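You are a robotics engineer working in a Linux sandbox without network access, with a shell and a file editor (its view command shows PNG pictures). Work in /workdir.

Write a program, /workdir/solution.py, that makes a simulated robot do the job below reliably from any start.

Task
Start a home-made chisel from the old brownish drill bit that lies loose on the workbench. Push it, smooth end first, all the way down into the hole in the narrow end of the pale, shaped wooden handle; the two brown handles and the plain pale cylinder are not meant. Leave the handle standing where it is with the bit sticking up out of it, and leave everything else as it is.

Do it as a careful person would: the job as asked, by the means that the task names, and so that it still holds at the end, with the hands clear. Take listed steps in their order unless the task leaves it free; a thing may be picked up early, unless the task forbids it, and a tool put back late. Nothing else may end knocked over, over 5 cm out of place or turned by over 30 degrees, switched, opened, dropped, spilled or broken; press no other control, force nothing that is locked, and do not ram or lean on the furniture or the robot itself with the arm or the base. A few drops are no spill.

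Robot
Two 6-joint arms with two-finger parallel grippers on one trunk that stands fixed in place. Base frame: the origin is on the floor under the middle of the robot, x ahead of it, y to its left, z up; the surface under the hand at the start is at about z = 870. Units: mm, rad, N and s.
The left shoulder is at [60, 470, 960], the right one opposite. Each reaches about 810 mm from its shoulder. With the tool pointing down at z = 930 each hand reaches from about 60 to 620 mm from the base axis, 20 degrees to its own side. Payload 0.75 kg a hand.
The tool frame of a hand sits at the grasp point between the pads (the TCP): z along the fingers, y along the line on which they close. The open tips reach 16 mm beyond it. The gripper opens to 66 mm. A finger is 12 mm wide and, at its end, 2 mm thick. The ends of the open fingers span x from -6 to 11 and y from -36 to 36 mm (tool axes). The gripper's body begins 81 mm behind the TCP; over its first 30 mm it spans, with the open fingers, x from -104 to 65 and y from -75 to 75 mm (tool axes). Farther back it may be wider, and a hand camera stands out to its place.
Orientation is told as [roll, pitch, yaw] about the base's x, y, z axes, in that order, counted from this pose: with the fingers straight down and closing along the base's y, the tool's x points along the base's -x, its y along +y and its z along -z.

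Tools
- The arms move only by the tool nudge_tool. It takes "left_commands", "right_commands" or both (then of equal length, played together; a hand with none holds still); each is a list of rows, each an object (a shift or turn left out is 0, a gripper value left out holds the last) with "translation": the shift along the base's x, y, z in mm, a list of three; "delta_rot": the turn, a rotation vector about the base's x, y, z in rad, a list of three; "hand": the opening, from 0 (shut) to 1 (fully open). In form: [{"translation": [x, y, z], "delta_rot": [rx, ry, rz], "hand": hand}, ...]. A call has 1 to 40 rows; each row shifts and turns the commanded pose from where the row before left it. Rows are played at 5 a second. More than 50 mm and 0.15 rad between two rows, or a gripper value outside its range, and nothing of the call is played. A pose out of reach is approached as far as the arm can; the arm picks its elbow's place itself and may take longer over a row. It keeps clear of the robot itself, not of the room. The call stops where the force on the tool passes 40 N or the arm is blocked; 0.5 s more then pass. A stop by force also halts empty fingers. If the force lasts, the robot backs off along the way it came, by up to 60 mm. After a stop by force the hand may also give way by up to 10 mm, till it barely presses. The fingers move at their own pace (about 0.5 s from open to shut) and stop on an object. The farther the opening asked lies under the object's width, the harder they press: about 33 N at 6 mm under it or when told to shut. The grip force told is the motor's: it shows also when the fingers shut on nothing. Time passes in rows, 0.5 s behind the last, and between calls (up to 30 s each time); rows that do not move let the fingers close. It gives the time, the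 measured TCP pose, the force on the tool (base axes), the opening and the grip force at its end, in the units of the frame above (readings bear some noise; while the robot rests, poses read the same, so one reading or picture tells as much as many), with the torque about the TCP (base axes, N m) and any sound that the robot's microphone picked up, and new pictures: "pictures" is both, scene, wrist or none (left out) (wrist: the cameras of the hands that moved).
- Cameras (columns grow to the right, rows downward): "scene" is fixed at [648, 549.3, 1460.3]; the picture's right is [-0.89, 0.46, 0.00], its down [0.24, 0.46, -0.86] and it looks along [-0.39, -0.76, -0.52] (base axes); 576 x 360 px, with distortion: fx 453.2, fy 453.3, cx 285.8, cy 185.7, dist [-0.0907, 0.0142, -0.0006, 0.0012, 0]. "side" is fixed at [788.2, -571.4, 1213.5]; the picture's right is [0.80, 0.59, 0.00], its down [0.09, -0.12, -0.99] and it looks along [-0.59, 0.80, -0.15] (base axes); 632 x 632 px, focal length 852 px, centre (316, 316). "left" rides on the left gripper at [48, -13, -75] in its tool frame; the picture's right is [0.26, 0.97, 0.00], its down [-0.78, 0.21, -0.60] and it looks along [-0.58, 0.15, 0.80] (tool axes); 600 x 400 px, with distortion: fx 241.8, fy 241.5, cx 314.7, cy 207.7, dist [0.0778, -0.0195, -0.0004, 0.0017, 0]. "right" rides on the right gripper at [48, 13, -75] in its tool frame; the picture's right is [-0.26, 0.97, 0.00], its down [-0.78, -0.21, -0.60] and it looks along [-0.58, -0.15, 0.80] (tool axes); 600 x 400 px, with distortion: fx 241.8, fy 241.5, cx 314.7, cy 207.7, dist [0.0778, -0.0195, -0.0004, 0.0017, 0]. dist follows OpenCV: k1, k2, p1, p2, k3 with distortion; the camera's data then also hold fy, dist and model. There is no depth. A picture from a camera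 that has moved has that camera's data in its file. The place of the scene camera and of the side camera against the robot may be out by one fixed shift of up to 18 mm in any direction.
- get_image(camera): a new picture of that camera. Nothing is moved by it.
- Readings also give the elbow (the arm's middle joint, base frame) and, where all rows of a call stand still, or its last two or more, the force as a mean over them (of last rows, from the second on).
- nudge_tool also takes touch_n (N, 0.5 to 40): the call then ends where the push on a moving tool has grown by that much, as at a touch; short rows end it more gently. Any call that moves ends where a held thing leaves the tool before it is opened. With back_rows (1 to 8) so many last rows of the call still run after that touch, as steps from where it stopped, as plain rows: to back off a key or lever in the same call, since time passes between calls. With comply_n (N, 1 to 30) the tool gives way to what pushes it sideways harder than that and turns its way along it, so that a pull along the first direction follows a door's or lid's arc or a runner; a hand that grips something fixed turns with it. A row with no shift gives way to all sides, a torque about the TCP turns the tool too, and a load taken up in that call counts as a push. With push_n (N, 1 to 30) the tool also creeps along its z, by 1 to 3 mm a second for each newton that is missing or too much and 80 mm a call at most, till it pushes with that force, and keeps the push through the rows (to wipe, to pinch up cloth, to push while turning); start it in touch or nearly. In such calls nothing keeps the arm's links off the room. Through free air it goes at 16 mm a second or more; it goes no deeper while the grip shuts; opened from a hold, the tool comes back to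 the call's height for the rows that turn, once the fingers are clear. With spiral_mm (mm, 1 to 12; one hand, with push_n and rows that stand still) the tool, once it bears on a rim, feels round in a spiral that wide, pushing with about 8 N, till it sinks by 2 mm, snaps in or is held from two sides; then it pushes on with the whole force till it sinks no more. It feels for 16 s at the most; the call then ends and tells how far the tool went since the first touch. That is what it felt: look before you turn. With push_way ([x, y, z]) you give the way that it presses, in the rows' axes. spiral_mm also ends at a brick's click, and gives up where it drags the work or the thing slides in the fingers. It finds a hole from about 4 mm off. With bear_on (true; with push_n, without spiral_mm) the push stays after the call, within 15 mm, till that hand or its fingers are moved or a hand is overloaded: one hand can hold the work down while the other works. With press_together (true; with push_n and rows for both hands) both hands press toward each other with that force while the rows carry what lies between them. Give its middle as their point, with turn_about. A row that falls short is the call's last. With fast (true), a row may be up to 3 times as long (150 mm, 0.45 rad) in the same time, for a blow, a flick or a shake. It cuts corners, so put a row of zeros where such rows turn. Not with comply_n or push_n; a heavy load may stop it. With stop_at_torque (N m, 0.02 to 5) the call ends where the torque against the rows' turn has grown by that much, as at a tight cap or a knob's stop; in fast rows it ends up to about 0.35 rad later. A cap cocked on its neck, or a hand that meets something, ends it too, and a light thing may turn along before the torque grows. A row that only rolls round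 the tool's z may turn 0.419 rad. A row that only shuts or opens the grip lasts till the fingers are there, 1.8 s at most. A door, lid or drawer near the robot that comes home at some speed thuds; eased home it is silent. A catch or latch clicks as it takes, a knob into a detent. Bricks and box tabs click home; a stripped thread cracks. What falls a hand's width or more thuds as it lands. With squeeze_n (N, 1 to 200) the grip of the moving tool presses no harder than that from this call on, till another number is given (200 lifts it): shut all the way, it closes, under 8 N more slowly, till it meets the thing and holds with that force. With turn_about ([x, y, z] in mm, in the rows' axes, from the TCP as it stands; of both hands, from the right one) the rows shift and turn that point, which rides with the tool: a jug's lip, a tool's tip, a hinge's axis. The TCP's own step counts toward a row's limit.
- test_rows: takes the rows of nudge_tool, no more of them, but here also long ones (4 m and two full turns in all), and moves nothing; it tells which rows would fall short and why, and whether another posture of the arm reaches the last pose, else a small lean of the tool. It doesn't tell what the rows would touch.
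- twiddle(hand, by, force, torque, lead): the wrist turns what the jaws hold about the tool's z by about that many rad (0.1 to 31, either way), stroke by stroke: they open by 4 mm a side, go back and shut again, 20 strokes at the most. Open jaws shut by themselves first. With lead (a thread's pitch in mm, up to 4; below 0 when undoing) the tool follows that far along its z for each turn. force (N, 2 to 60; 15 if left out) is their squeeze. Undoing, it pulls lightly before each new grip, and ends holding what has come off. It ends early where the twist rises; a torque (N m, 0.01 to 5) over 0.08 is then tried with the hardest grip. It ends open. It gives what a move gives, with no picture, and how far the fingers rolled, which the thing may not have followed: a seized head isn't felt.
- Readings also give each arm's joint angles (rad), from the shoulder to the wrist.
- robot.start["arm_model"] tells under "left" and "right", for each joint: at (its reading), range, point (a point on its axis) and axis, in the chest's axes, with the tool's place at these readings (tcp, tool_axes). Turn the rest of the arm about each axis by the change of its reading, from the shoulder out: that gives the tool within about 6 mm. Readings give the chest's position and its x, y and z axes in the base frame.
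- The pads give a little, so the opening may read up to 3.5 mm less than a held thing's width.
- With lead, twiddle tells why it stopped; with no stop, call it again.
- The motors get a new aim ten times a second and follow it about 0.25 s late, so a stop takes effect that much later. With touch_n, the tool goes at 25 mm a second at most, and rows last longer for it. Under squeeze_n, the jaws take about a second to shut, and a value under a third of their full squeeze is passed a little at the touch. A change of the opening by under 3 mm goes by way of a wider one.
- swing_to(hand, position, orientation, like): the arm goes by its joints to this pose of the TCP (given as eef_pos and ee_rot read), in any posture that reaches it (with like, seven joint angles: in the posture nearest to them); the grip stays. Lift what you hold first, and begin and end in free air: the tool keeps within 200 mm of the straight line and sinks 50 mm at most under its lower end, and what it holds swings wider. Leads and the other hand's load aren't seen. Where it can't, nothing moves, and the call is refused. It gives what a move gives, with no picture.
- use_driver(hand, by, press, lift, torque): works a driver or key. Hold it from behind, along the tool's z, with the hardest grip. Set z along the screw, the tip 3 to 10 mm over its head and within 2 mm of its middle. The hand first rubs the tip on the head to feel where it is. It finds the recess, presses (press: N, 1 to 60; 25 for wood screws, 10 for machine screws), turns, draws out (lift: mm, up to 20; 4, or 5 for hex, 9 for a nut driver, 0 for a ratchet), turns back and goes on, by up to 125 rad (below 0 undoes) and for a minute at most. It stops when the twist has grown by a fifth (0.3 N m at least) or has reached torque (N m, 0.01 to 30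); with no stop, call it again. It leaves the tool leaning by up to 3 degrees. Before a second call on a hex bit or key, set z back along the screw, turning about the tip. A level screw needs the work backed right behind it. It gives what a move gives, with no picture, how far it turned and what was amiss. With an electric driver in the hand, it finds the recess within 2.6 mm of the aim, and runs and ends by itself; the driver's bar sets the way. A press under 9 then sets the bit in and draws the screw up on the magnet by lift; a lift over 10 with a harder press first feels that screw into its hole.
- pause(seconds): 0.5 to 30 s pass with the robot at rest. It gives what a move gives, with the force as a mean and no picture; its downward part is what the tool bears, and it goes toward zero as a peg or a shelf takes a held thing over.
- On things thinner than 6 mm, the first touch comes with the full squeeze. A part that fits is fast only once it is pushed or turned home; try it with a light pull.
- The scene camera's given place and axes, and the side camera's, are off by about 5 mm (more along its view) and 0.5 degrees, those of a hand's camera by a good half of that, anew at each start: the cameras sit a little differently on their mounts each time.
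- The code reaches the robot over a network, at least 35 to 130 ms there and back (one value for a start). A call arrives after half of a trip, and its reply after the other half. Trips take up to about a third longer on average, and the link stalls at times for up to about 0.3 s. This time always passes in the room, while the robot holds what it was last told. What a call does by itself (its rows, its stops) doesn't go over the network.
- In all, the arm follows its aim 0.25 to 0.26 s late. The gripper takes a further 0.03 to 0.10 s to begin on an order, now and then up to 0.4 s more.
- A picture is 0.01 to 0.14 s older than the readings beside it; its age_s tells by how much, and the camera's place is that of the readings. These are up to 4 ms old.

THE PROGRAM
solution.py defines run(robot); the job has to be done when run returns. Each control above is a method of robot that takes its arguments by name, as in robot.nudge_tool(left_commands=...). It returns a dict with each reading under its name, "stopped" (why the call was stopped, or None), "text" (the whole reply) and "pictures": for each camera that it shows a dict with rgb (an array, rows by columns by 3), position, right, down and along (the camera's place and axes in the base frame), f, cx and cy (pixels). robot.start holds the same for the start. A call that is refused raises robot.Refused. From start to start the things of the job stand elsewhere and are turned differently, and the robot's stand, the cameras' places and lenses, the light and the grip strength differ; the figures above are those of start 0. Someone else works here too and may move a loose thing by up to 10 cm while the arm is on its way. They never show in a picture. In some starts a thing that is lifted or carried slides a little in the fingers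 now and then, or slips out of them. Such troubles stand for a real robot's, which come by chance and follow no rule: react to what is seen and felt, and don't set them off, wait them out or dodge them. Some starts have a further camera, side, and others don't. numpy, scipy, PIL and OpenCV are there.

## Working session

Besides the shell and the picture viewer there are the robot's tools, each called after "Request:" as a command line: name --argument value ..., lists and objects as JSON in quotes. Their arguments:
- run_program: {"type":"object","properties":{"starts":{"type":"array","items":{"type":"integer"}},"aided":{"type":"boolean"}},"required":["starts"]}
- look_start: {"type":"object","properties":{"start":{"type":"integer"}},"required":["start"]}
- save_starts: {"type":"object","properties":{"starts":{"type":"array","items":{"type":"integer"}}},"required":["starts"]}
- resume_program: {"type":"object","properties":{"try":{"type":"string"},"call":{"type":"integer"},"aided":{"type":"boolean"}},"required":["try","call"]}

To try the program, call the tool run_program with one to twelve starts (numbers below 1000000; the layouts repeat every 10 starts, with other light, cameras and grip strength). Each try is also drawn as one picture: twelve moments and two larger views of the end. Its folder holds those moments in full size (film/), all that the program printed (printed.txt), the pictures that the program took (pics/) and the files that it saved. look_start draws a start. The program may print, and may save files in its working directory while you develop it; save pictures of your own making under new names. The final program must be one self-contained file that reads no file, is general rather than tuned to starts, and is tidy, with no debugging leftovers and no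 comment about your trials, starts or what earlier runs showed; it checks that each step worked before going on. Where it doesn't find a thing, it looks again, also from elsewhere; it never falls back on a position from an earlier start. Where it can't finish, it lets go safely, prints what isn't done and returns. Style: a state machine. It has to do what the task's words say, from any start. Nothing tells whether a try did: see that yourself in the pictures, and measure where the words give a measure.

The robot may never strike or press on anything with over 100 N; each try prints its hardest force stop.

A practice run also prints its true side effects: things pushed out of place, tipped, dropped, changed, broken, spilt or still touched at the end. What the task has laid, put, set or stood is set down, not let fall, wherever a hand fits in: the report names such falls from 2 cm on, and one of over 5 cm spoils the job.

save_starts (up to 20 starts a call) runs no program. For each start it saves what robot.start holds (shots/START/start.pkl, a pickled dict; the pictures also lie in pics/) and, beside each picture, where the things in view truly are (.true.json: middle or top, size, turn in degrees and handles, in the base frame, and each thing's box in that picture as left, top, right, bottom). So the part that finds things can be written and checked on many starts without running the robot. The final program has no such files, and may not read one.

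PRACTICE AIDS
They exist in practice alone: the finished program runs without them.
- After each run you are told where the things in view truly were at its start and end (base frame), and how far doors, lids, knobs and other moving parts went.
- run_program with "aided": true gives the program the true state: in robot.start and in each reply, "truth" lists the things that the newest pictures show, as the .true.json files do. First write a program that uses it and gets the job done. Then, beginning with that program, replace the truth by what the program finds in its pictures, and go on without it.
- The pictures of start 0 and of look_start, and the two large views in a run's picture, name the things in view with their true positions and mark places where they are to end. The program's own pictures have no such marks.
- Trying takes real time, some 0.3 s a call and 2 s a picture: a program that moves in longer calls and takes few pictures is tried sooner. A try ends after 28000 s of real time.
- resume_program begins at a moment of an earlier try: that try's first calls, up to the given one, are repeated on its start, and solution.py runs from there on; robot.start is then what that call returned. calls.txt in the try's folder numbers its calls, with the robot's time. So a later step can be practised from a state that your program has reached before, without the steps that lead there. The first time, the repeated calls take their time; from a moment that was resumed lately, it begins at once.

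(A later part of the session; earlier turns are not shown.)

View /workdir/view/a.png

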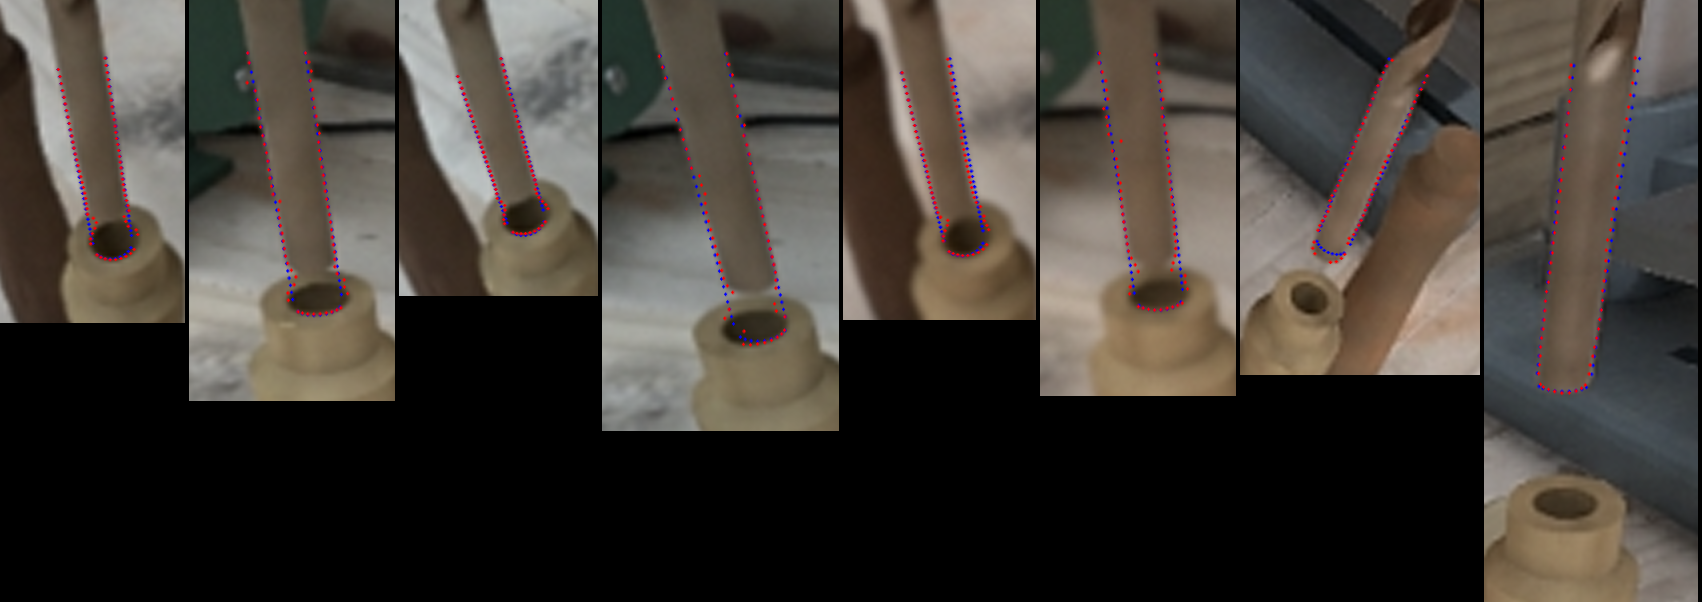

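```bash
cd /workdir/src; for r in 22 24 28; do echo "--- $r"; awk '/== enter/{n++} n==1{print} /== missed/{exit}' ../runs/021_start$r/trace.txt | sed -E 's/ \[ash.*//; s/ lag \[[^]]*\]//' | cut -c1-100; done
```

```text
--- 22
== enter t=127.1 cpu=20 [old 505 -51 1077 y121 t90]
     sink 2.5 [-0.4  2.1  8.9]
     sink 2.5 [-0.7  0.5  3.5]
     sink 2.5 [-0.7  0.4  1.6]
     sink 2.5 [-0.3 -0.4  1. ]
     sink 2.5 [ 1.  -0.8  0.6]
     sink 2.5 [ 1.  -0.6  0.6]
     sink 2.5 [ 0.9 -0.6  0.5]
     sink 2.5 [ 0.9 -1.3  0.6]
     press -0.9 [ 0.3 -0.1  0. ] F [3.  2.9 7.1]
     press -0.9 [-0.6  1.3  0. ] F [1.3 2.9 5.5]
     press -0.7 [-0.1 -0.3  0. ] F [5.8 5.  8.5]
     press -0.5 [-0.1 -0.5  0. ] F [4.9 5.  9.2]
     press -0.6 [ 0.1 -0.8  0. ] F [ 0.4 -1.2  9.9]
== missed t=138.4 cpu=20 [old 506 -53 1067 y82 t90]
--- 24
== enter t=117.3 cpu=19 [old 555 -2 1079 y93 t90]
     sink 2.5 [-0.8 -2.3  7.2]
     sink 2.5 [-1.1 -0.8  3.8]
     sink 2.5 [ 0.4 -0.1  3.8]
     press -1.0 [1.1 1.4 0. ] F [ 0.1 -3.4  4.8]
     press 0.6 [1.  0.8 0. ] F [ 2.2 -3.2  4.8]
     press 0.8 [1.  0.9 0. ] F [ 3.2 -2.4  5.1]
     press 0.5 [0.  0.6 0. ] F [ 2.8 -2.3  6.2]
     press 0.7 [-0.1  0.5  0. ] F [ 5.1 -6.4  8.5]
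     press 0.8 [-0.2  0.1  0. ] F [ 1.5 -3.2  8.6]
     press 0.8 [-0.6 -0.2  0. ] F [ 5.3 -8.4  9.6]
== missed t=126.1 cpu=19 [old 555 0 1067 y30 t91]
--- 28
== enter t=142.4 cpu=24 [old 553 -53 1097 y65 t90]
     sink 2.5 [-1.5 -2.8 16.3]
     sink 2.5 [-0.6  0.   5.5]
     sink 2.5 [0.9 1.  1.6]
     sink 2.5 [ 1.6  1.6 -0.7]
     sink 2.5 [ 1.4  1.5 -1.1]
     sink 2.5 [ 0.1 -0.3 -1.2]
     press 2.2 [-1.2 -1.1  0. ] F [ 4.2 -4.5  5.7]
     press 2.6 [-0.9 -0.3  0. ] F [-0.2  2.6  5.7]
     press 2.6 [-0.9  0.1  0. ] F [-3.3  6.3  5.8]
     press 2.7 [-1.2 -0.4  0. ] F [-5.8  6.   7.3]
     press 2.7 [-1.  -0.4  0. ] F [-0.8 -1.5  7.4]
     press 2.9 [-0.5 -0.1  0. ] F [ 0.5 -4.2  7.8]
== missed t=153.4 cpu=24 [old 553 -51 1067 y-81 t90]
```

```bash
cd /workdir/src; wc -l *.py; cat a_head.py b_arm.py
```

```text
   99 a_head.py
  363 b_arm.py
    8 build.py
  479 c_vision.py
  400 d_job.py
   17 e_dev.py
    6 sub.py
   30 t_all.py
   18 t_bars.py
    6 t_held.py
   10 t_meas.py
   34 t_plan.py
   20 t_posts.py
   15 t_refind.py
    8 t_see.py
   13 t_sum.py
   12 t_sur.py
   11 t_survey.py
   13 t_zoom.py
   29 tools.py
 1591 total
"""Seat the loose drill bit, smooth end first, in the hole of the pale handle.

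One hand picks the bit off the bench and holds it upright over the handle. The
other hand's camera looks at bit and handle from two sides, which tells how far
the bit is off the hole however wrong the arms' readings are. The handle stands
free and tips easily, so it is only ever pressed from above.

Units are mm, rad and N, in the base frame unless said otherwise.
"""
import contextlib
import copy
import itertools
import math
import warnings
from collections import Counter
from dataclasses import dataclass
import pickle, time  #DEV

import cv2
import numpy as np
from scipy import ndimage
from scipy.interpolate import PchipInterpolator
from scipy.spatial.distance import cdist
from scipy.spatial.transform import Rotation
DEBUG = True  #DEV
np.set_printoptions(precision=1, suppress=True, linewidth=200)  #DEV

BENCH_Z = 870.0
WORK_CENTRE = np.array([450.0, 20.0])

BIT_LENGTH = 114.0
BIT_RADIUS = 4.0
SHANK_LENGTH = 48.0

HANDLE_HEIGHT = 140.0
HANDLE_TOP = BENCH_Z + HANDLE_HEIGHT
HANDLE_RADIUS = 14.5
NECK_RADIUS = 9.5
HOLE_RADIUS = 5.0
HOLE_DEPTH = 42.0
HANDLE_PROFILE = PchipInterpolator(           # radius by height, foot to shoulder
    [0, 15, 35, 55, 75, 90, 105, 118, 125.5],
    [13.0, 13.9, 14.3, 13.6, 12.0, 11.5, 12.2, 13.1, 13.3])

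UP = np.array([0.0, 0.0, 1.0])
TOOL_DOWN = np.diag([-1.0, 1.0, -1.0])


# ------------------------------------------------------------------ geometry

def norm(v):
    return float(np.linalg.norm(v))


def unit(v):
    return np.asarray(v, float) / norm(v)


def rot(vector):
    return cv2.Rodrigues(np.asarray(vector, float))[0]


def rot_y(angle):
    return rot([0, angle, 0])


def rot_z(angle):
    return rot([0, 0, angle])


def rotvec(matrix):
    return Rotation.from_matrix(matrix).as_rotvec()


def heading(angle):
    return np.array([math.cos(angle), math.sin(angle), 0.0])


def angle_between(a, b):
    return math.atan2(norm(np.cross(a, b)), a @ b)


def align(a, b):
    """The smallest rotation that takes direction a to direction b."""
    axis = np.cross(a, b)
    return rot(axis / (norm(axis) + 1e-12) * angle_between(a, b))


def cross_axes(axis, toward):
    """Two directions square to the axis, the first of them facing `toward`."""
    first = unit(toward - (toward @ axis) * axis)
    return first, np.cross(axis, first)


def level_tool(azimuth, dip=0.0):
    """Tool axes with the fingers pointing level (less dip) and the camera on top."""
    return rot_z(azimuth) @ rot_y(math.pi / 2 + dip) @ rot_z(math.pi)


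# ---------------------------------------------------------------------- arms

class Stopped(Exception):
    """A move ended early."""


class Dropped(Exception):
    """The bit has left the fingers."""


class Arm:
    """One arm. Its six angles are waist, shoulder, elbow, roll, bend and twist.

    Each joint is a spring with friction: `aim` is where it is told to be, `q`
    where it reads.
    """

    SAG = np.array([0, 28, 5, 0, 0, 0]) / 1000
    DRAG = np.array([2, 18, 9, 7, 4, 4]) / 1000
    EASY_REACH = 560.0

    def __init__(self, robot, side):
        self.robot, self.side = robot, side
        self.outward = 1 if side == "left" else -1
        self.holding = False
        self._measure_links(robot.start["arm_model"][side], robot.start["chest position"])
        self.read(robot.start)
        self.eye = self.axes.T @ (robot.start["pictures"][side]["position"] - self.p)
        self.aim = self.q - self.SAG
        self.sinking_lag = None

    def _measure_links(self, model, chest):
        points = np.array(model["point"] + [model["tcp"]], float)
        axes = np.array(model["axis"], float)
        for i, angle in enumerate(model["at"]):
            back = rot(-angle * axes[i])
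            points[i + 1:] = (points[i + 1:] - points[i]) @ back.T + points[i]
            axes[i + 1:] = axes[i + 1:] @ back.T
        self.shoulder = points[1] + chest
        self.upper = norm(points[3] - points[1])
        self.crook = angle_between(points[3] - points[1], UP)
        self.fore = norm(points[5] - points[3])
        self.hand = norm(points[7] - points[5])
        self.signs = np.sign(axes.sum(axis=1))

    def pose(self, q):
        turn = rot_z(q[0])
        forearm = turn @ rot_y(q[1] + q[2])
        axes = forearm @ rot_z(q[3]) @ rot_y(q[4]) @ rot_z(q[5])
        elbow = self.shoulder + self.upper * turn @ rot_y(q[1])[:, 2]
        return elbow + self.fore * forearm[:, 2] + self.hand * axes[:, 2], axes

    def _place_wrist(self, wrist):
        v = wrist - self.shoulder
        a, b = self.upper, self.fore
        elbow = math.acos(np.clip((v @ v - a * a - b * b) / (2 * a * b), -0.9, 0.97))
        shoulder = angle_between(v, UP) - math.atan2(b * math.sin(elbow), a + b * math.cos(elbow))
        return [math.atan2(v[1], v[0]), shoulder, elbow]

    def joints(self, p, axes):
        waist, shoulder, elbow = self._place_wrist(p - self.hand * axes[:, 2])
        m = (rot_z(waist) @ rot_y(shoulder + elbow)).T @ axes
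        return np.array([waist, shoulder, elbow, math.atan2(m[1, 2], m[0, 2]),
                         math.acos(np.clip(m[2, 2], -1, 1)), math.atan2(m[2, 1], -m[2, 0])])

    def strain(self, p, axes):
        """How awkward a pose is: 0 if easy, 100 or more if it cannot be held.

        A stretched elbow makes friction read as a large force, and a straight
        wrist spins at the least shift.
        """
        q = self.joints(p, axes)
        room = np.array([q[2] - 0.4, q[4] - 0.28, 2.1 - q[4], 2.95 - abs(q[3]), 2.95 - abs(q[5])])
        lack = np.clip(1 - room / [0.6, 0.25, 0.1, 0.15, 0.15], 0, None)
        return lack ** 2 @ [9, 4, 4, 4, 4] + 100 * (room.min() < 0)

    def stand_off(self, p, axes, distance):
        """The pose drawn back along the fingers, leaning as far as reach demands."""
        limit = max(self.EASY_REACH, norm(p - self.hand * axes[:, 2] - self.shoulder))
        inward = unit(np.cross(axes[:, 2], p - self.shoulder))
        for lean in np.arange(0, 0.8, 0.01):
            leaning = rot(lean * inward) @ axes
            if norm(p - (self.hand + distance) * leaning[:, 2] - self.shoulder) <= limit:
                break
        return p - distance * leaning[:, 2], leaning

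    def read(self, reply):
        self.p = np.array(reply[self.side + "_eef_pos"], float)
        self.axes = Rotation.from_euler("xyz", reply[self.side + "_ee_rot"]).as_matrix() @ TOOL_DOWN
        self.q = self.joints(self.p, self.axes)
        self.force = np.array(reply[self.side + "_contact_force"], float)
        self.opening = reply[self.side + "_opening"]
        self.t = reply['time']  #DEV

    def check_hold(self):
        if self.holding and self.opening < 0.6 * BIT_RADIUS:
            self.holding = False
            raise Dropped("the bit has left the fingers")

    def sync(self):
        """Makes the commanded pose, which no reading tells, a known one."""
        self.aim = self.q - self.SAG
        p, axes = self.pose(self.aim)
        with warnings.catch_warnings():
            warnings.simplefilter("ignore")
            angles = Rotation.from_matrix(axes @ TOOL_DOWN).as_euler("xyz")
        readings = np.insert(self.aim + self.crook * np.array([0, -1, 1, 0, 0, 0]), 2, 0) * self.signs
        try:
            self.read(self.robot.swing_to(hand=self.side, position=p.tolist(),
                                          orientation=angles.tolist(), like=readings.tolist()))
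        except self.robot.Refused:
            print('   sync refused')  #DEV
            pass

    def _rows(self, aims):
        start, (p, axes) = self.aim, self.pose(self.aim)
        for aim in aims:
            goal, goal_axes = self.pose(aim)
            count = 1 + int(max(norm(goal - p) / 30, norm(rotvec(goal_axes @ axes.T)) / 0.12))
            for i in range(1, count + 1):
                next_p, next_axes = self.pose(start + (aim - start) * i / count)
                yield {"translation": (next_p - p).tolist(),
                       "delta_rot": rotvec(next_axes @ axes.T).tolist()}
                p, axes = next_p, next_axes
            start = aim

    def play(self, aims, hand=None):
        rows = list(self._rows(aims))
        if hand is not None:
            rows[0]["hand"] = hand
        before, trouble = self.q, None
        for i in range(0, len(rows), 40):
            reply = self.robot.nudge_tool(**{self.side + "_commands": rows[i:i + 40]})
            self.read(reply)
            trouble = reply["stopped"] or next((key for key in reply if "out of reach" in key), None)
            if trouble:
                break
        self.aim = self.q.copy() if trouble else np.array(aims[-1])
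        if trouble: print('   STOP', self.side, trouble, self.p, self.force, self.q)  #DEV
        self.check_hold()
        if trouble:
            raise Stopped(trouble)
        if self.q[1] - before[1] > 0.006:
            self.sinking_lag = self.q[1] - self.aim[1]

    def travel(self, p, axes, hand=None):
        """Goes along a straight line, while the wrist's joints turn evenly."""
        goal = self.joints(p, axes)
        count = 2 + int(max(norm(p - self.p) / 22, np.abs(goal - self.q).max() / 0.1))
        aims, last = [], self.q
        for share in np.arange(1, count + 1) / count:
            q = self.q + share * (goal - self.q)
            point = self.p + share * (p - self.p)
            for _ in range(25 if share < 1 else 0):
                wrist = point - self.hand * self.pose(q)[1][:, 2]
                q[:3] += 0.6 * (self._place_wrist(wrist) - q[:3])
                q[2] = max(q[2], min(0.7, self.q[2], goal[2]))
            aims.append(q - self.SAG + self.DRAG * np.clip((q - last) * count / 0.01, -1, 1))
            last = q
        self.play(aims + aims[-1:], hand)
        print(f'   {self.side} t={self.t} travel', p, 'err', self.p - p, 'q', np.degrees(self.q).round(), 'lag', (1000 * (self.q - self.aim)).round(), 'F', self.force)  #DEV

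    def back_off(self, distance):
        self.travel(*self.stand_off(self.p, self.axes, distance))

    def rise(self, height):
        """Draws the hand back along its fingers and up to this height, leaning as far as reach demands."""
        p = self.p - 70 * self.axes[:, 2]
        p[2] = max(p[2], height)
        inward = unit(np.cross(self.axes[:, 2], p - self.shoulder))
        lean = min(np.arange(0, 1.0, 0.05), key=lambda lean: 10 * lean + self.strain(p, rot(lean * inward) @ self.axes))
        self.travel(p, rot(lean * inward) @ self.axes)

    def correct(self, p, axes, hand=None):
        """Adds to each joint's aim what the joint still lacks to the pose."""
        lack = self.joints(p, axes) - self.q
        if lack[1] > 0.001 and self.sinking_lag is not None:
            lack[1] += max(0.0, self.q[1] - self.aim[1] - self.sinking_lag - 0.004)
        count = 1 + int(norm(p - self.p) / 12)
        self.play([self.aim + lack * i / count for i in range(1, count + 1)], hand)

    def shift(self, by):
        """Shifts the commanded pose, whatever the readings say."""
        p, axes = self.pose(self.aim)
        count = 1 + int(norm(by) / 12)
        self.play([self.joints(p + by * i / count, axes) for i in range(1, count + 1)])

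    def press(self, p, axes, way, reach, step=3.0):
        """Steps along the line through p, at most `reach` past p; True if held up before.

        Friction alone can hold a joint for three steps, so it takes five.
        """
        gone = [(self.p - p) @ way]
        for _ in range(60):
            if gone[-1] >= reach:
                return False
            self.correct(p + (gone[-1] + step) * way, axes)
            gone.append((self.p - p) @ way)
            print(f'     press {gone[-1]:.1f}', self.p - p - gone[-1] * way, 'F', self.force, 'lag', (1000 * (self.q - self.aim)).round())  #DEV
            if len(gone) > 5 and max(gone[-5:]) - max(gone[:-5]) < 0.5 * step:
                break
        return True

    def ease(self):
        """Raises the aim till the hand no longer presses down."""
        height = self.p[2]
        for _ in range(8):
            self.shift(4 * UP)
            if self.force[2] < -1.5 or self.p[2] > height + 0.4:
                break

    def grip(self, hand):
        self.play([self.aim] * 4, hand)


# ------------------------------------------------------------------ planning

PAD = np.array([0.0, 0.0, 13.0])             # where the bit's axis crosses the fingers
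HOVER = 45.0                                 # height of the bit over the hole until it has been seen


def block(xs, ys, zs):
    sides = [np.linspace(low, high, 1 + math.ceil((high - low) / 22)) for low, high in (xs, ys, zs)]
    return list(itertools.product(*sides))


def hand_points(opening):
    """Points that fill the hand, in tool axes: body, housing, camera and fingers."""
    points = (block((-40, 40), (-75, 75), (-111, -81)) + block((-110, -40), (-40, 40), (-150, -95))
              + block((40, 65), (-30, 30), (-95, -60)))
    for share in np.linspace(0, 1, 5):
        half, z = opening / 2 + 3 + 27 * share, 16 - 75 * share
        points += block((-6 - 14 * share, 11 + 9 * share), (-half, half), (z, z))
    return np.array(points)


OPEN_HAND, SHUT_HAND = hand_points(66), hand_points(2 * BIT_RADIUS)


def tightness(gap, wanted):
    return (max(0.0, wanted - gap) / 8) ** 2


def crowding(points, posts):
    """How near these points come to the things that stand at `posts`; 0 if well clear."""
    if not len(posts):
        return 0.0
    beside = cdist(points[:, :2], posts).min(axis=1) - HANDLE_RADIUS
    return tightness(np.maximum(beside, points[:, 2] - HANDLE_TOP).min(), 32)


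def other_posts(posts, mouth):
    return posts[np.linalg.norm(posts - mouth[:2], axis=1) > 40]


@dataclass
class Grasp:
    """A way to take the bit; the smooth end always sticks out away from the camera."""
    arm: Arm
    dip: float       # lean of the fingers toward the smooth end
    sway: float      # their lean about the bit
    skew: float      # their turn against the bit
    offset: float    # from the bit's middle toward its fluted end

    def __post_init__(self):
        self.along = np.array([math.cos(self.dip), 0, -math.sin(self.dip)])   # to the fluted end, in tool axes

    def pose(self, bit):
        along = heading(bit.angle)
        axes = rot(self.sway * along) @ rot_z(bit.angle + self.skew) @ rot_y(-self.dip) @ TOOL_DOWN
        return bit.middle - self.offset * along - axes @ PAD, axes

    def cost(self, bit, posts):
        p, axes = self.pose(bit)
        return (self.arm.strain(p, axes) + crowding(p + OPEN_HAND @ axes.T, posts) + (self.dip / 0.35) ** 2
                + (self.sway / 0.16) ** 2 + (self.skew / 0.15) ** 2 + ((self.offset - 20) / 20) ** 2)

    def tip(self):
        """The smooth end, in tool axes."""
        return PAD - (BIT_LENGTH / 2 + self.offset) * self.along

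    def hold(self, mouth, azimuth, height):
        """The pose that has the bit upright, its smooth end at this height over the mouth."""
        level = level_tool(azimuth)
        axes = align(level @ self.along, UP) @ level
        return mouth + height * UP - axes @ self.tip(), axes


def plan_hold(grasp, mouth, posts):
    """The cost and the azimuth of the best way to hold the bit over the hole."""
    options = []
    for slant in np.radians(np.arange(-10, 41, 2.5)):
        azimuth = -grasp.arm.outward * slant
        high, (p, axes) = (grasp.hold(mouth, azimuth, height) for height in (HOVER, -HOLE_DEPTH))
        cost = (max(grasp.arm.strain(*high), grasp.arm.strain(p, axes)) + 2 * (slant - 0.5) ** 2
                + crowding(p + SHUT_HAND @ axes.T, other_posts(posts, mouth)))
        options.append((cost, azimuth))
    return min(options)


def plan_grasp(arms, bit, mouth, posts, former, failed):
    """The grasp that keeps best clear of things and lets the same hand reach the hole."""
    options = []
    for arm, dip in itertools.product(arms, np.radians([-15, -7, 0, 8, 16, 24, 32])):
        hold_cost, _ = plan_hold(Grasp(arm, dip, 0, 0, 20), mouth, posts[:0])
        for rest in itertools.product((0, -0.12, 0.12, -0.22, 0.22), (0, -0.15, 0.15), (20, 8, 32)):
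            grasp = Grasp(arm, dip, *rest)
            bias = 2.5 * failed.count(grasp) - 2 * (grasp == former)
            options.append((hold_cost + grasp.cost(bit, posts) + bias, grasp))
    return min(options, key=lambda option: option[0])


@dataclass
class Station:
    """A pose of the watching hand, dipped so that it stays above all that stands about."""
    mouth: np.ndarray
    axes: np.ndarray
    spot: np.ndarray             # where it has the mouth of the hole, in tool axes
    sight: np.ndarray = None     # the way it looks, seen from above
    handle: object = None        # the handle as last seen from here

    AWAY = np.array([-0.4, 0, 1])

    @classmethod
    def upright(cls, mouth, azimuth, aside, back):
        """Shows the handle between the open fingers."""
        return cls(mouth, level_tool(azimuth, 0.44), np.array([-35, aside, 102]) + back * cls.AWAY)

    @classmethod
    def sideways(cls, mouth, azimuth, outward):
        """Shows it beside the fingers; the hand is narrow so, and its camera faces the holder."""
        return cls(mouth, level_tool(azimuth, 0.6) @ rot_z(outward * math.pi / 2), np.array([0, -15 * outward, 115]))

    def pose(self, back=0.0):
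        return self.mouth - self.axes @ (self.spot + back * self.AWAY), self.axes


def plan_stations(arm, grasp, hold_azimuth, mouth, posts, shunned):
    """Two stations that see the handle from far apart; the one next to the holder first.

    A brown handle right behind the bit would hide the bit's outline.
    """
    holds = [grasp.hold(mouth, hold_azimuth, height) for height in (HOVER, 0, -HOLE_DEPTH)]
    holder = np.concatenate([p + SHUT_HAND @ axes.T for p, axes in holds])
    others = other_posts(posts, mouth) - mouth[:2]

    def rate(station):
        p, axes = station.pose()
        hand, sight = p + OPEN_HAND @ axes.T, mouth - p - axes @ arm.eye
        station.sight = unit(sight[:2])
        behind = np.abs(others[others @ station.sight > 0] @ [station.sight[1], -station.sight[0]])
        return station, (0.3 * arm.strain(p, axes) + tightness(cdist(hand, holder).min(), 39)
                         + tightness(mouth[0] - hand[:, 0].max(), -45) + norm(sight) / 70
                         + min(6, 4 * tightness(behind.min(initial=99), 30))
                         + sum(norm(station.sight - other) < 0.08 for other in shunned))

    azimuths = hold_azimuth - arm.outward * np.radians(np.arange(55, 115, 2.5))
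    nears = [rate(Station.sideways(mouth, azimuth, arm.outward)) for azimuth in azimuths]
    fars = [rate(Station.upright(mouth, *choice)) for choice in itertools.product(azimuths, (-22, 0, 22), (0, 25, 50))]
    (near, _), (far, _) = min(itertools.product(nears, fars), key=lambda pair: (
        pair[0][1] + pair[1][1] + 2.5 / (norm(pair[0][0].sight - pair[1][0].sight) + 0.1)))
    if DEBUG: print('   stations', f'hold {math.degrees(hold_azimuth):.0f}', [f'az {math.degrees(math.atan2(v.axes[1, 2], v.axes[0, 2])):.0f} {v.spot} cost {rate(v)[1]:.1f} sight {math.degrees(math.atan2(v.sight[1], v.sight[0])):.0f}' for v in (near, far)])  #DEV
    return [near, far]
```

```bash
cd /workdir/src; cat d_job.py
```

```text
# ------------------------------------------------------------------- the job

PARK = np.array([300.0, 400.0, 1150.0])
LOOKOUTS = [                                 # place and forward lean of the left hand; the right one mirrors it
    ((420, 90, 1120), 0.85), ((340, 130, 1110), 0.3), ((410, 210, 1130), 0.65), ((330, 60, 1090), 0.6)]
LOWEST_SEEN = 12.0                           # nearer the hole, its dark passes for more of the shank
NEAR_MISSES = [(0, 0), (0, 0), (0.7, 0), (-0.7, 0), (0, 0.7), (0, -0.7)]


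class Lost(Exception):
    """The handle is not where it was."""


@dataclass
class Sight:
    """What one picture shows of the bench."""
    bit: Bit
    handle: Handle
    posts: np.ndarray

    @classmethod
    def of(cls, view):
        return cls(find_bit(view, WORK_CENTRE, 330), *find_handles(view, WORK_CENTRE, 300))


class Job:
    """The state machine: each state is a method that returns the next one.

    `mouth` is where the holding arm's readings have the mouth of the hole.
    """

    def __init__(self, robot):
        self.robot = robot
        self.arms = [Arm(robot, side) for side in ("left", "right")]
        self.holder, self.watcher = self.arms
        self.pictures = robot.start["pictures"]
        self.fixed_cameras = [name for name in self.pictures if name not in ("left", "right")]
        self.bit = self.mouth = self.grasp = self.azimuth = self.stations = None
        self.posts = np.zeros((0, 2))
        self.shunned, self.failed_grasps = [], []
        self.visits = Counter()
        self.undone = "the bit has not been picked up"

    def run(self):
        state = self.begin
        while state:
            self.visits[state.__name__] += 1
            print(f'== {state.__name__} t={max(arm.t for arm in self.arms)} cpu={time.process_time():.0f}', self.robot.truth())  #DEV
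            if self.visits[state.__name__] > (16 if state in (self.align, self.enter) else 8):
                state = self.give_up
            try:
                state = state()
            except (Dropped, Stopped, Lost, self.robot.Refused) as trouble:
                print(f"{state.__name__}: {trouble}")
                fell_in = isinstance(trouble, Dropped) and state in (self.enter, self.seat)
                state = self.release if fell_in else self.withdraw

    # ---- helpers

    def look(self, camera):
        return View(self.robot.get_image(camera=camera)["pictures"][camera])

    def park(self, arm):
        place = PARK * [1, arm.outward, 1]
        if norm(arm.p - place) > 40:
            arm.travel(place, TOOL_DOWN)

    def overviews(self):
        """Batches of views of the bench, from new places as long as more are asked for."""
        if self.pictures:
            pictures, self.pictures = self.pictures, None
            yield [View(picture) for picture in pictures.values()]
        else:
            yield [self.look(camera) for camera in self.fixed_cameras]
        free = [arm for arm in self.arms if not arm.holding]
        for lookouts, arm in itertools.product((LOOKOUTS[:2], LOOKOUTS[2:]), free):
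            for other in self.arms:
                if other is not arm:
                    self.park(other)
            for place, lean in lookouts:
                arm.travel(np.array(place) * [1.0, arm.outward, 1], rot_y(-lean) @ TOOL_DOWN, hand=1.0)
                yield [self.look(arm.side)]

    def take_stock(self, sights, bit):
        """Notes where the handles stand, if it can be as seen from the bit; True if the pale one showed."""
        mouths, posts = [], []
        for sight in sorted(sights, key=lambda sight: sight.bit is None):
            shift = bit.middle - sight.bit.middle if bit and sight.bit else np.zeros(3)
            shift = shift[:2] * (norm(shift) < 60)
            posts += list(sight.posts + shift)
            if sight.handle:
                mouths.append(np.append(sight.handle.top[:2] + shift, HANDLE_TOP))
        kept = []
        for post in posts + list(self.posts):
            if all(norm(post - other) > 55 for other in kept):
                kept.append(post)
        self.posts = np.reshape(kept, (-1, 2))
        self.bit = bit or self.bit
        self.mouth = mouths[0] if mouths else self.mouth
        print('   stock', bit and (bit.middle, round(math.degrees(bit.angle))), 'mouths', mouths, 'posts', self.posts.round().tolist())  #DEV
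        return bool(mouths)

    def choose_grasp(self):
        cost, self.grasp = plan_grasp(self.arms, self.bit, self.mouth, self.posts, self.grasp, self.failed_grasps)
        self.holder = self.grasp.arm
        self.watcher, = (arm for arm in self.arms if arm is not self.holder)
        print(f'   grasp {cost:.1f}', self.holder.side, round(math.degrees(self.grasp.dip)), self.grasp.sway, self.grasp.skew, self.grasp.offset)  #DEV
        return cost < 40

    def choose_stations(self):
        _, self.azimuth = plan_hold(self.grasp, self.mouth, self.posts)
        self.stations = plan_stations(self.watcher, self.grasp, self.azimuth, self.mouth, self.posts, self.shunned)

    def over_bit(self, distance, hand=None):
        """Stands the holder off the grasp, toward its camera's side to keep the whole bit in view."""
        p, axes = self.holder.stand_off(*self.grasp.pose(self.bit), distance)
        self.holder.travel(p + 0.2 * distance * axes[:, 0], axes, hand)

    def hold(self, height, aside=(0, 0)):
        return self.grasp.hold(self.mouth + [*aside, 0], self.azimuth, height)

    def tip_offset(self):
        """From the mouth to the smooth end, by the readings."""
        return self.holder.p + self.holder.axes @ self.grasp.tip() - self.mouth

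    def settle(self):
        """Waits till the holder has stopped creeping."""
        for _ in range(6):
            before, reply = self.holder.p, self.robot.pause(seconds=0.6)
            for arm in self.arms:
                arm.read(reply)
            self.holder.check_hold()
            if norm(self.holder.p - before) < 0.2:
                break

    def see(self, empty=True):
        """The view from the station that the watcher is at, in the handle's frame."""
        self.settle()
        station, view = self.stations[0], self.look(self.watcher.side)
        station.handle = refind_handle(view, station.handle or self.stations[1].handle, empty)
        self.robot.note('see', view.picture, *((station.handle.top, station.handle.axis) if station.handle else (station.mouth, UP)))  #DEV
        if station.handle is None:
            self.shunned.append(station.sight)
            raise Lost("the handle is not where it was")
        return view.from_handle(station.handle)

    def measure(self, slack):
        """Sees from both stations how the bit stands to the hole.

        Gives how far its end is beside where it was expected, or None if it doesn't show.
        """
        views = [self.see()]
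        before = self.tip_offset()
        self.stations.reverse()
        self.watcher.travel(*self.stations[0].pose())
        views.append(self.see())
        expected, direction = self.tip_offset(), self.holder.axes @ self.grasp.along
        views[0].eye = views[0].eye + expected - before       # the holder may have crept meanwhile
        print('    crept', expected - before)  #DEV
        self.robot.note('measure', expected, direction, slack)  #DEV
        seen = find_shank(views, expected, direction, slack)
        if seen is None or norm(seen[0] - expected) > 0.7 * slack:
            seen = find_shank(views, expected, direction, 35)
        if seen is None:
            return None
        surprise, turn = seen[0] - expected, self.holder.axes.T @ (seen[1] - direction)
        self.grasp.along = unit(self.grasp.along + turn * [0.9, 0.5, 0.9])     # the pads leave it little play in y
        self.mouth = self.mouth + self.tip_offset() - expected - surprise * (0.6 if norm(surprise[:2]) < 1.5 else 1)
        print('    mouth', self.mouth, 'surprise', surprise, 'along', self.grasp.along.round(3).tolist(), self.robot.truth())  #DEV
        return norm(surprise[:2])

    def sink_to(self, height, tolerance, aside=(0, 0), tries=8):
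        """Brings the smooth end onto the hole's line and down to this height, never up."""
        for _ in range(tries):
            offset = self.tip_offset()
            if norm(offset[:2] - aside) < tolerance and offset[2] < height + 1.5:
                break
            floor = max(height, height + 0.4 * (offset[2] - height) - 2)
            self.holder.correct(*self.hold(min(floor, offset[2]), aside))
            print(f'     sink {height}', self.tip_offset(), 'lag', (1000 * (self.holder.q - self.holder.aim)).round())  #DEV

    def lift_out(self, height=HOVER, enough=HOVER - 5):
        """Raises the bit straight up if it is in the handle or not high enough over it."""
        offset = self.tip_offset()
        if norm(offset[:2]) < 50 and offset[2] < enough:
            self.holder.travel(self.holder.p + (height - offset[2]) * UP, self.holder.axes)

    def clear_hands(self):
        """Draws both hands back along their fingers and up over all that stands on the bench."""
        if self.holder.holding:
            self.lift_out()
        for arm in (self.watcher, self.holder):
            if arm.p[2] < PARK[2] - 30 or arm.p[0] > WORK_CENTRE[0]:
                arm.rise(PARK[2] - 30)

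    # ---- states

    def begin(self):
        for arm in self.arms:
            arm.sync()
        return self.survey

    def survey(self):
        """Finds the pale handle and, unless it is in the hand, the bit."""
        sights = []
        for views in self.overviews():
            sights += [Sight.of(view) for view in views]
            bits = [] if self.holder.holding else [sight.bit for sight in sights if sight.bit]
            if (bits or self.holder.holding) and any(sight.handle for sight in sights):
                self.take_stock(sights, max(bits, key=lambda bit: bit.clarity, default=None))
                if self.holder.holding:
                    return self.carry
                if self.choose_grasp():
                    return self.approach
                self.undone = "no hand can take the bit where it lies"
                return self.give_up
        self.undone = f"the {'bit' if any(sight.handle for sight in sights) else 'pale handle'} was not found"
        return self.give_up

    def approach(self):
        """Goes over the bit and sees whether the planned grasp still suits what is there."""
        self.park(self.watcher)
        self.over_bit(170, hand=1.0)
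        sights = [Sight.of(self.look(camera)) for camera in (self.holder.side, "scene")]
        if sights[0].bit is None:
            self.failed_grasps.append(self.grasp)
            return self.withdraw
        planned, expected = self.grasp, self.bit
        self.take_stock(sights, sights[0].bit)
        if not self.choose_grasp():
            return self.withdraw
        return self.descend if self.grasp == planned and same_place(self.bit, expected, 45) else self.approach

    def descend(self):
        """Comes down on the bit, looking again on the way."""
        for distance in (75, 30):
            self.over_bit(distance)
            expected = self.bit
            seen = find_bit(self.look(self.holder.side), expected.middle, 90)
            print('   seen', seen and (seen.middle, round(math.degrees(seen.angle)), seen.length, round(seen.clarity, 1)))  #DEV
            if seen is None or not same_place(seen, expected, 20):
                self.failed_grasps.append(self.grasp)
                return self.approach
            self.bit = seen
        return self.pick

    def pick(self):
        """Feels for the bench beside the bit, closes on the bit and lifts it."""
        p, axes = self.grasp.pose(self.bit)
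        self.holder.correct(p - 16 * axes[:, 2], axes, hand=0.38)
        self.holder.press(p, axes, axes[:, 2], reach=20)
        self.holder.ease()
        self.holder.grip(0.0)
        print('   gripped', self.holder.opening, self.holder.p - p, self.robot.truth())  #DEV
        if not BIT_RADIUS < self.holder.opening < 3 * BIT_RADIUS:
            self.failed_grasps.append(self.grasp)
            self.holder.grip(0.5)
            self.holder.back_off(60)
            return self.approach
        self.holder.holding = True
        self.undone = "the bit is not in the handle"
        self.robot.note('held', self.look(self.holder.side).picture)  #DEV
        self.holder.back_off(60)
        self.robot.note('held', self.look(self.holder.side).picture)  #DEV
        self.holder.back_off(130)
        self.robot.note('held', self.look(self.holder.side).picture)  #DEV
        return self.carry

    def carry(self):
        """Turns the bit upright, short of the handle."""
        _, self.azimuth = plan_hold(self.grasp, self.mouth, self.posts)
        p, axes = self.hold(HOVER + 25)
        self.holder.travel(p - 120 * heading(self.azimuth), axes)
        self.robot.note('held', self.look(self.holder.side).picture)  #DEV
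        return self.spot

    def spot(self):
        """Brings the watching hand to the handle and makes sure that it is the pale, bored one."""
        self.choose_stations()
        self.watcher.travel(*self.stations[0].pose(back=70), hand=1.0)
        handle, posts = find_handles(self.look(self.watcher.side), self.mouth, 150)
        print('   spot', handle and handle.top, posts.round().tolist())  #DEV
        if handle is None:
            return self.withdraw
        expected, self.mouth, self.posts = self.mouth, np.append(handle.top[:2], HANDLE_TOP), posts
        if norm(self.mouth - expected) > 50:
            self.clear_hands()
            self.park(self.watcher)
            return self.carry
        self.choose_stations()
        self.stations[0].handle = handle
        self.watcher.travel(*self.stations[0].pose())
        return self.hover

    def hover(self):
        """Holds the bit well above the hole and finds it in the watcher's pictures."""
        self.holder.travel(*self.hold(HOVER))
        if self.measure(35) is None:
            return self.unseen
        self.holder.travel(*self.hold(28))
        return self.align

    def align(self):
        """Sets the bit on the hole's line till a measure confirms the one before."""
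        for count in range(5):
            self.sink_to(LOWEST_SEEN + 7, 1.0)
            self.settle()
            self.lift_out(LOWEST_SEEN + 7, LOWEST_SEEN)
            surprise = self.measure(8)
            if surprise is None:
                return self.unseen
            lean = angle_between(self.holder.axes @ self.grasp.along, UP)
            if count and surprise < 1.0 and norm(self.tip_offset()[:2]) < 2.5 and lean < 0.035:
                break
        return self.enter

    def unseen(self):
        """The bit doesn't show over the hole: looks from other places, every other time with a new grasp."""
        self.shunned += [station.sight for station in self.stations]
        self.lift_out()
        return self.spot if self.visits["unseen"] % 2 else self.put_back

    def enter(self):
        """Lets the smooth end down into the mouth."""
        aside = NEAR_MISSES[self.visits["missed"] % len(NEAR_MISSES)]
        self.sink_to(2.5, 0.45, aside)
        on_rim = self.holder.press(*self.hold(0, aside), -UP, reach=9)
        return self.missed if on_rim else self.seat

    def seat(self):
        """Pushes the bit down until the bottom of the hole holds it up."""
        self.see(empty=False)
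        self.holder.press(*self.hold(0), -UP, reach=HOLE_DEPTH + 8)
        print('   depth', -self.tip_offset()[2], self.robot.truth())  #DEV
        return self.release if -self.tip_offset()[2] > HOLE_DEPTH - 5 else self.missed

    def missed(self):
        """The bit was held up early: lifts it for another go, in the end with a new grasp."""
        self.lift_out(24, 24)
        return self.align if self.visits["missed"] % len(NEAR_MISSES) else self.put_back

    def release(self):
        """Lets go and draws the hand back along its fingers."""
        self.holder.ease()
        self.holder.holding = False
        self.holder.grip(0.5)
        p, axes = self.holder.p, self.holder.axes
        self.holder.travel(p - 70 * heading(self.azimuth) + 20 * UP, axes)
        return self.check

    def check(self):
        """Sees that the handle stands where it stood, with the bit in it."""
        if not bit_stands_in(self.see(empty=False)):
            return self.withdraw
        self.clear_hands()
        print("Done: the bit is seated in the pale handle.")
        return None

    def withdraw(self):
        """Takes the hands out of the way, to look at the whole bench again."""
        self.clear_hands()
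        for arm in self.arms:
            arm.sync()
            self.park(arm)
        return self.survey

    def put_back(self):
        """Lays the bit down where it was taken."""
        self.clear_hands()
        self.park(self.watcher)
        self.grasp.dip = math.atan2(-self.grasp.along[2], self.grasp.along[0])
        p, axes = self.grasp.pose(self.bit)
        for distance in (190, 35):
            self.holder.travel(*self.holder.stand_off(p, axes, distance))
        self.holder.press(p, axes, axes[:, 2], reach=20)
        self.holder.ease()
        self.holder.holding = False
        self.holder.grip(0.5)
        self.holder.back_off(80)
        return self.approach

    def give_up(self):
        """Leaves the bit on the bench and the hands clear."""
        print(f"Not done: {self.undone}.")
        for step in [self.put_back] * 2 * self.holder.holding + [self.clear_hands]:
            with contextlib.suppress(Dropped, Stopped, self.robot.Refused):
                if self.holder.holding or step == self.clear_hands:
                    step()


def same_place(bit, other, tolerance):
    return norm(bit.middle - other.middle) < tolerance and math.cos(bit.angle - other.angle) > 0.96


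def run(robot):
    robot = Rec(robot)  #DEV
    try: Job(robot).run()  #DEV
    finally: robot.save()  #DEV
    return  #DEV
    Job(robot).run()
```

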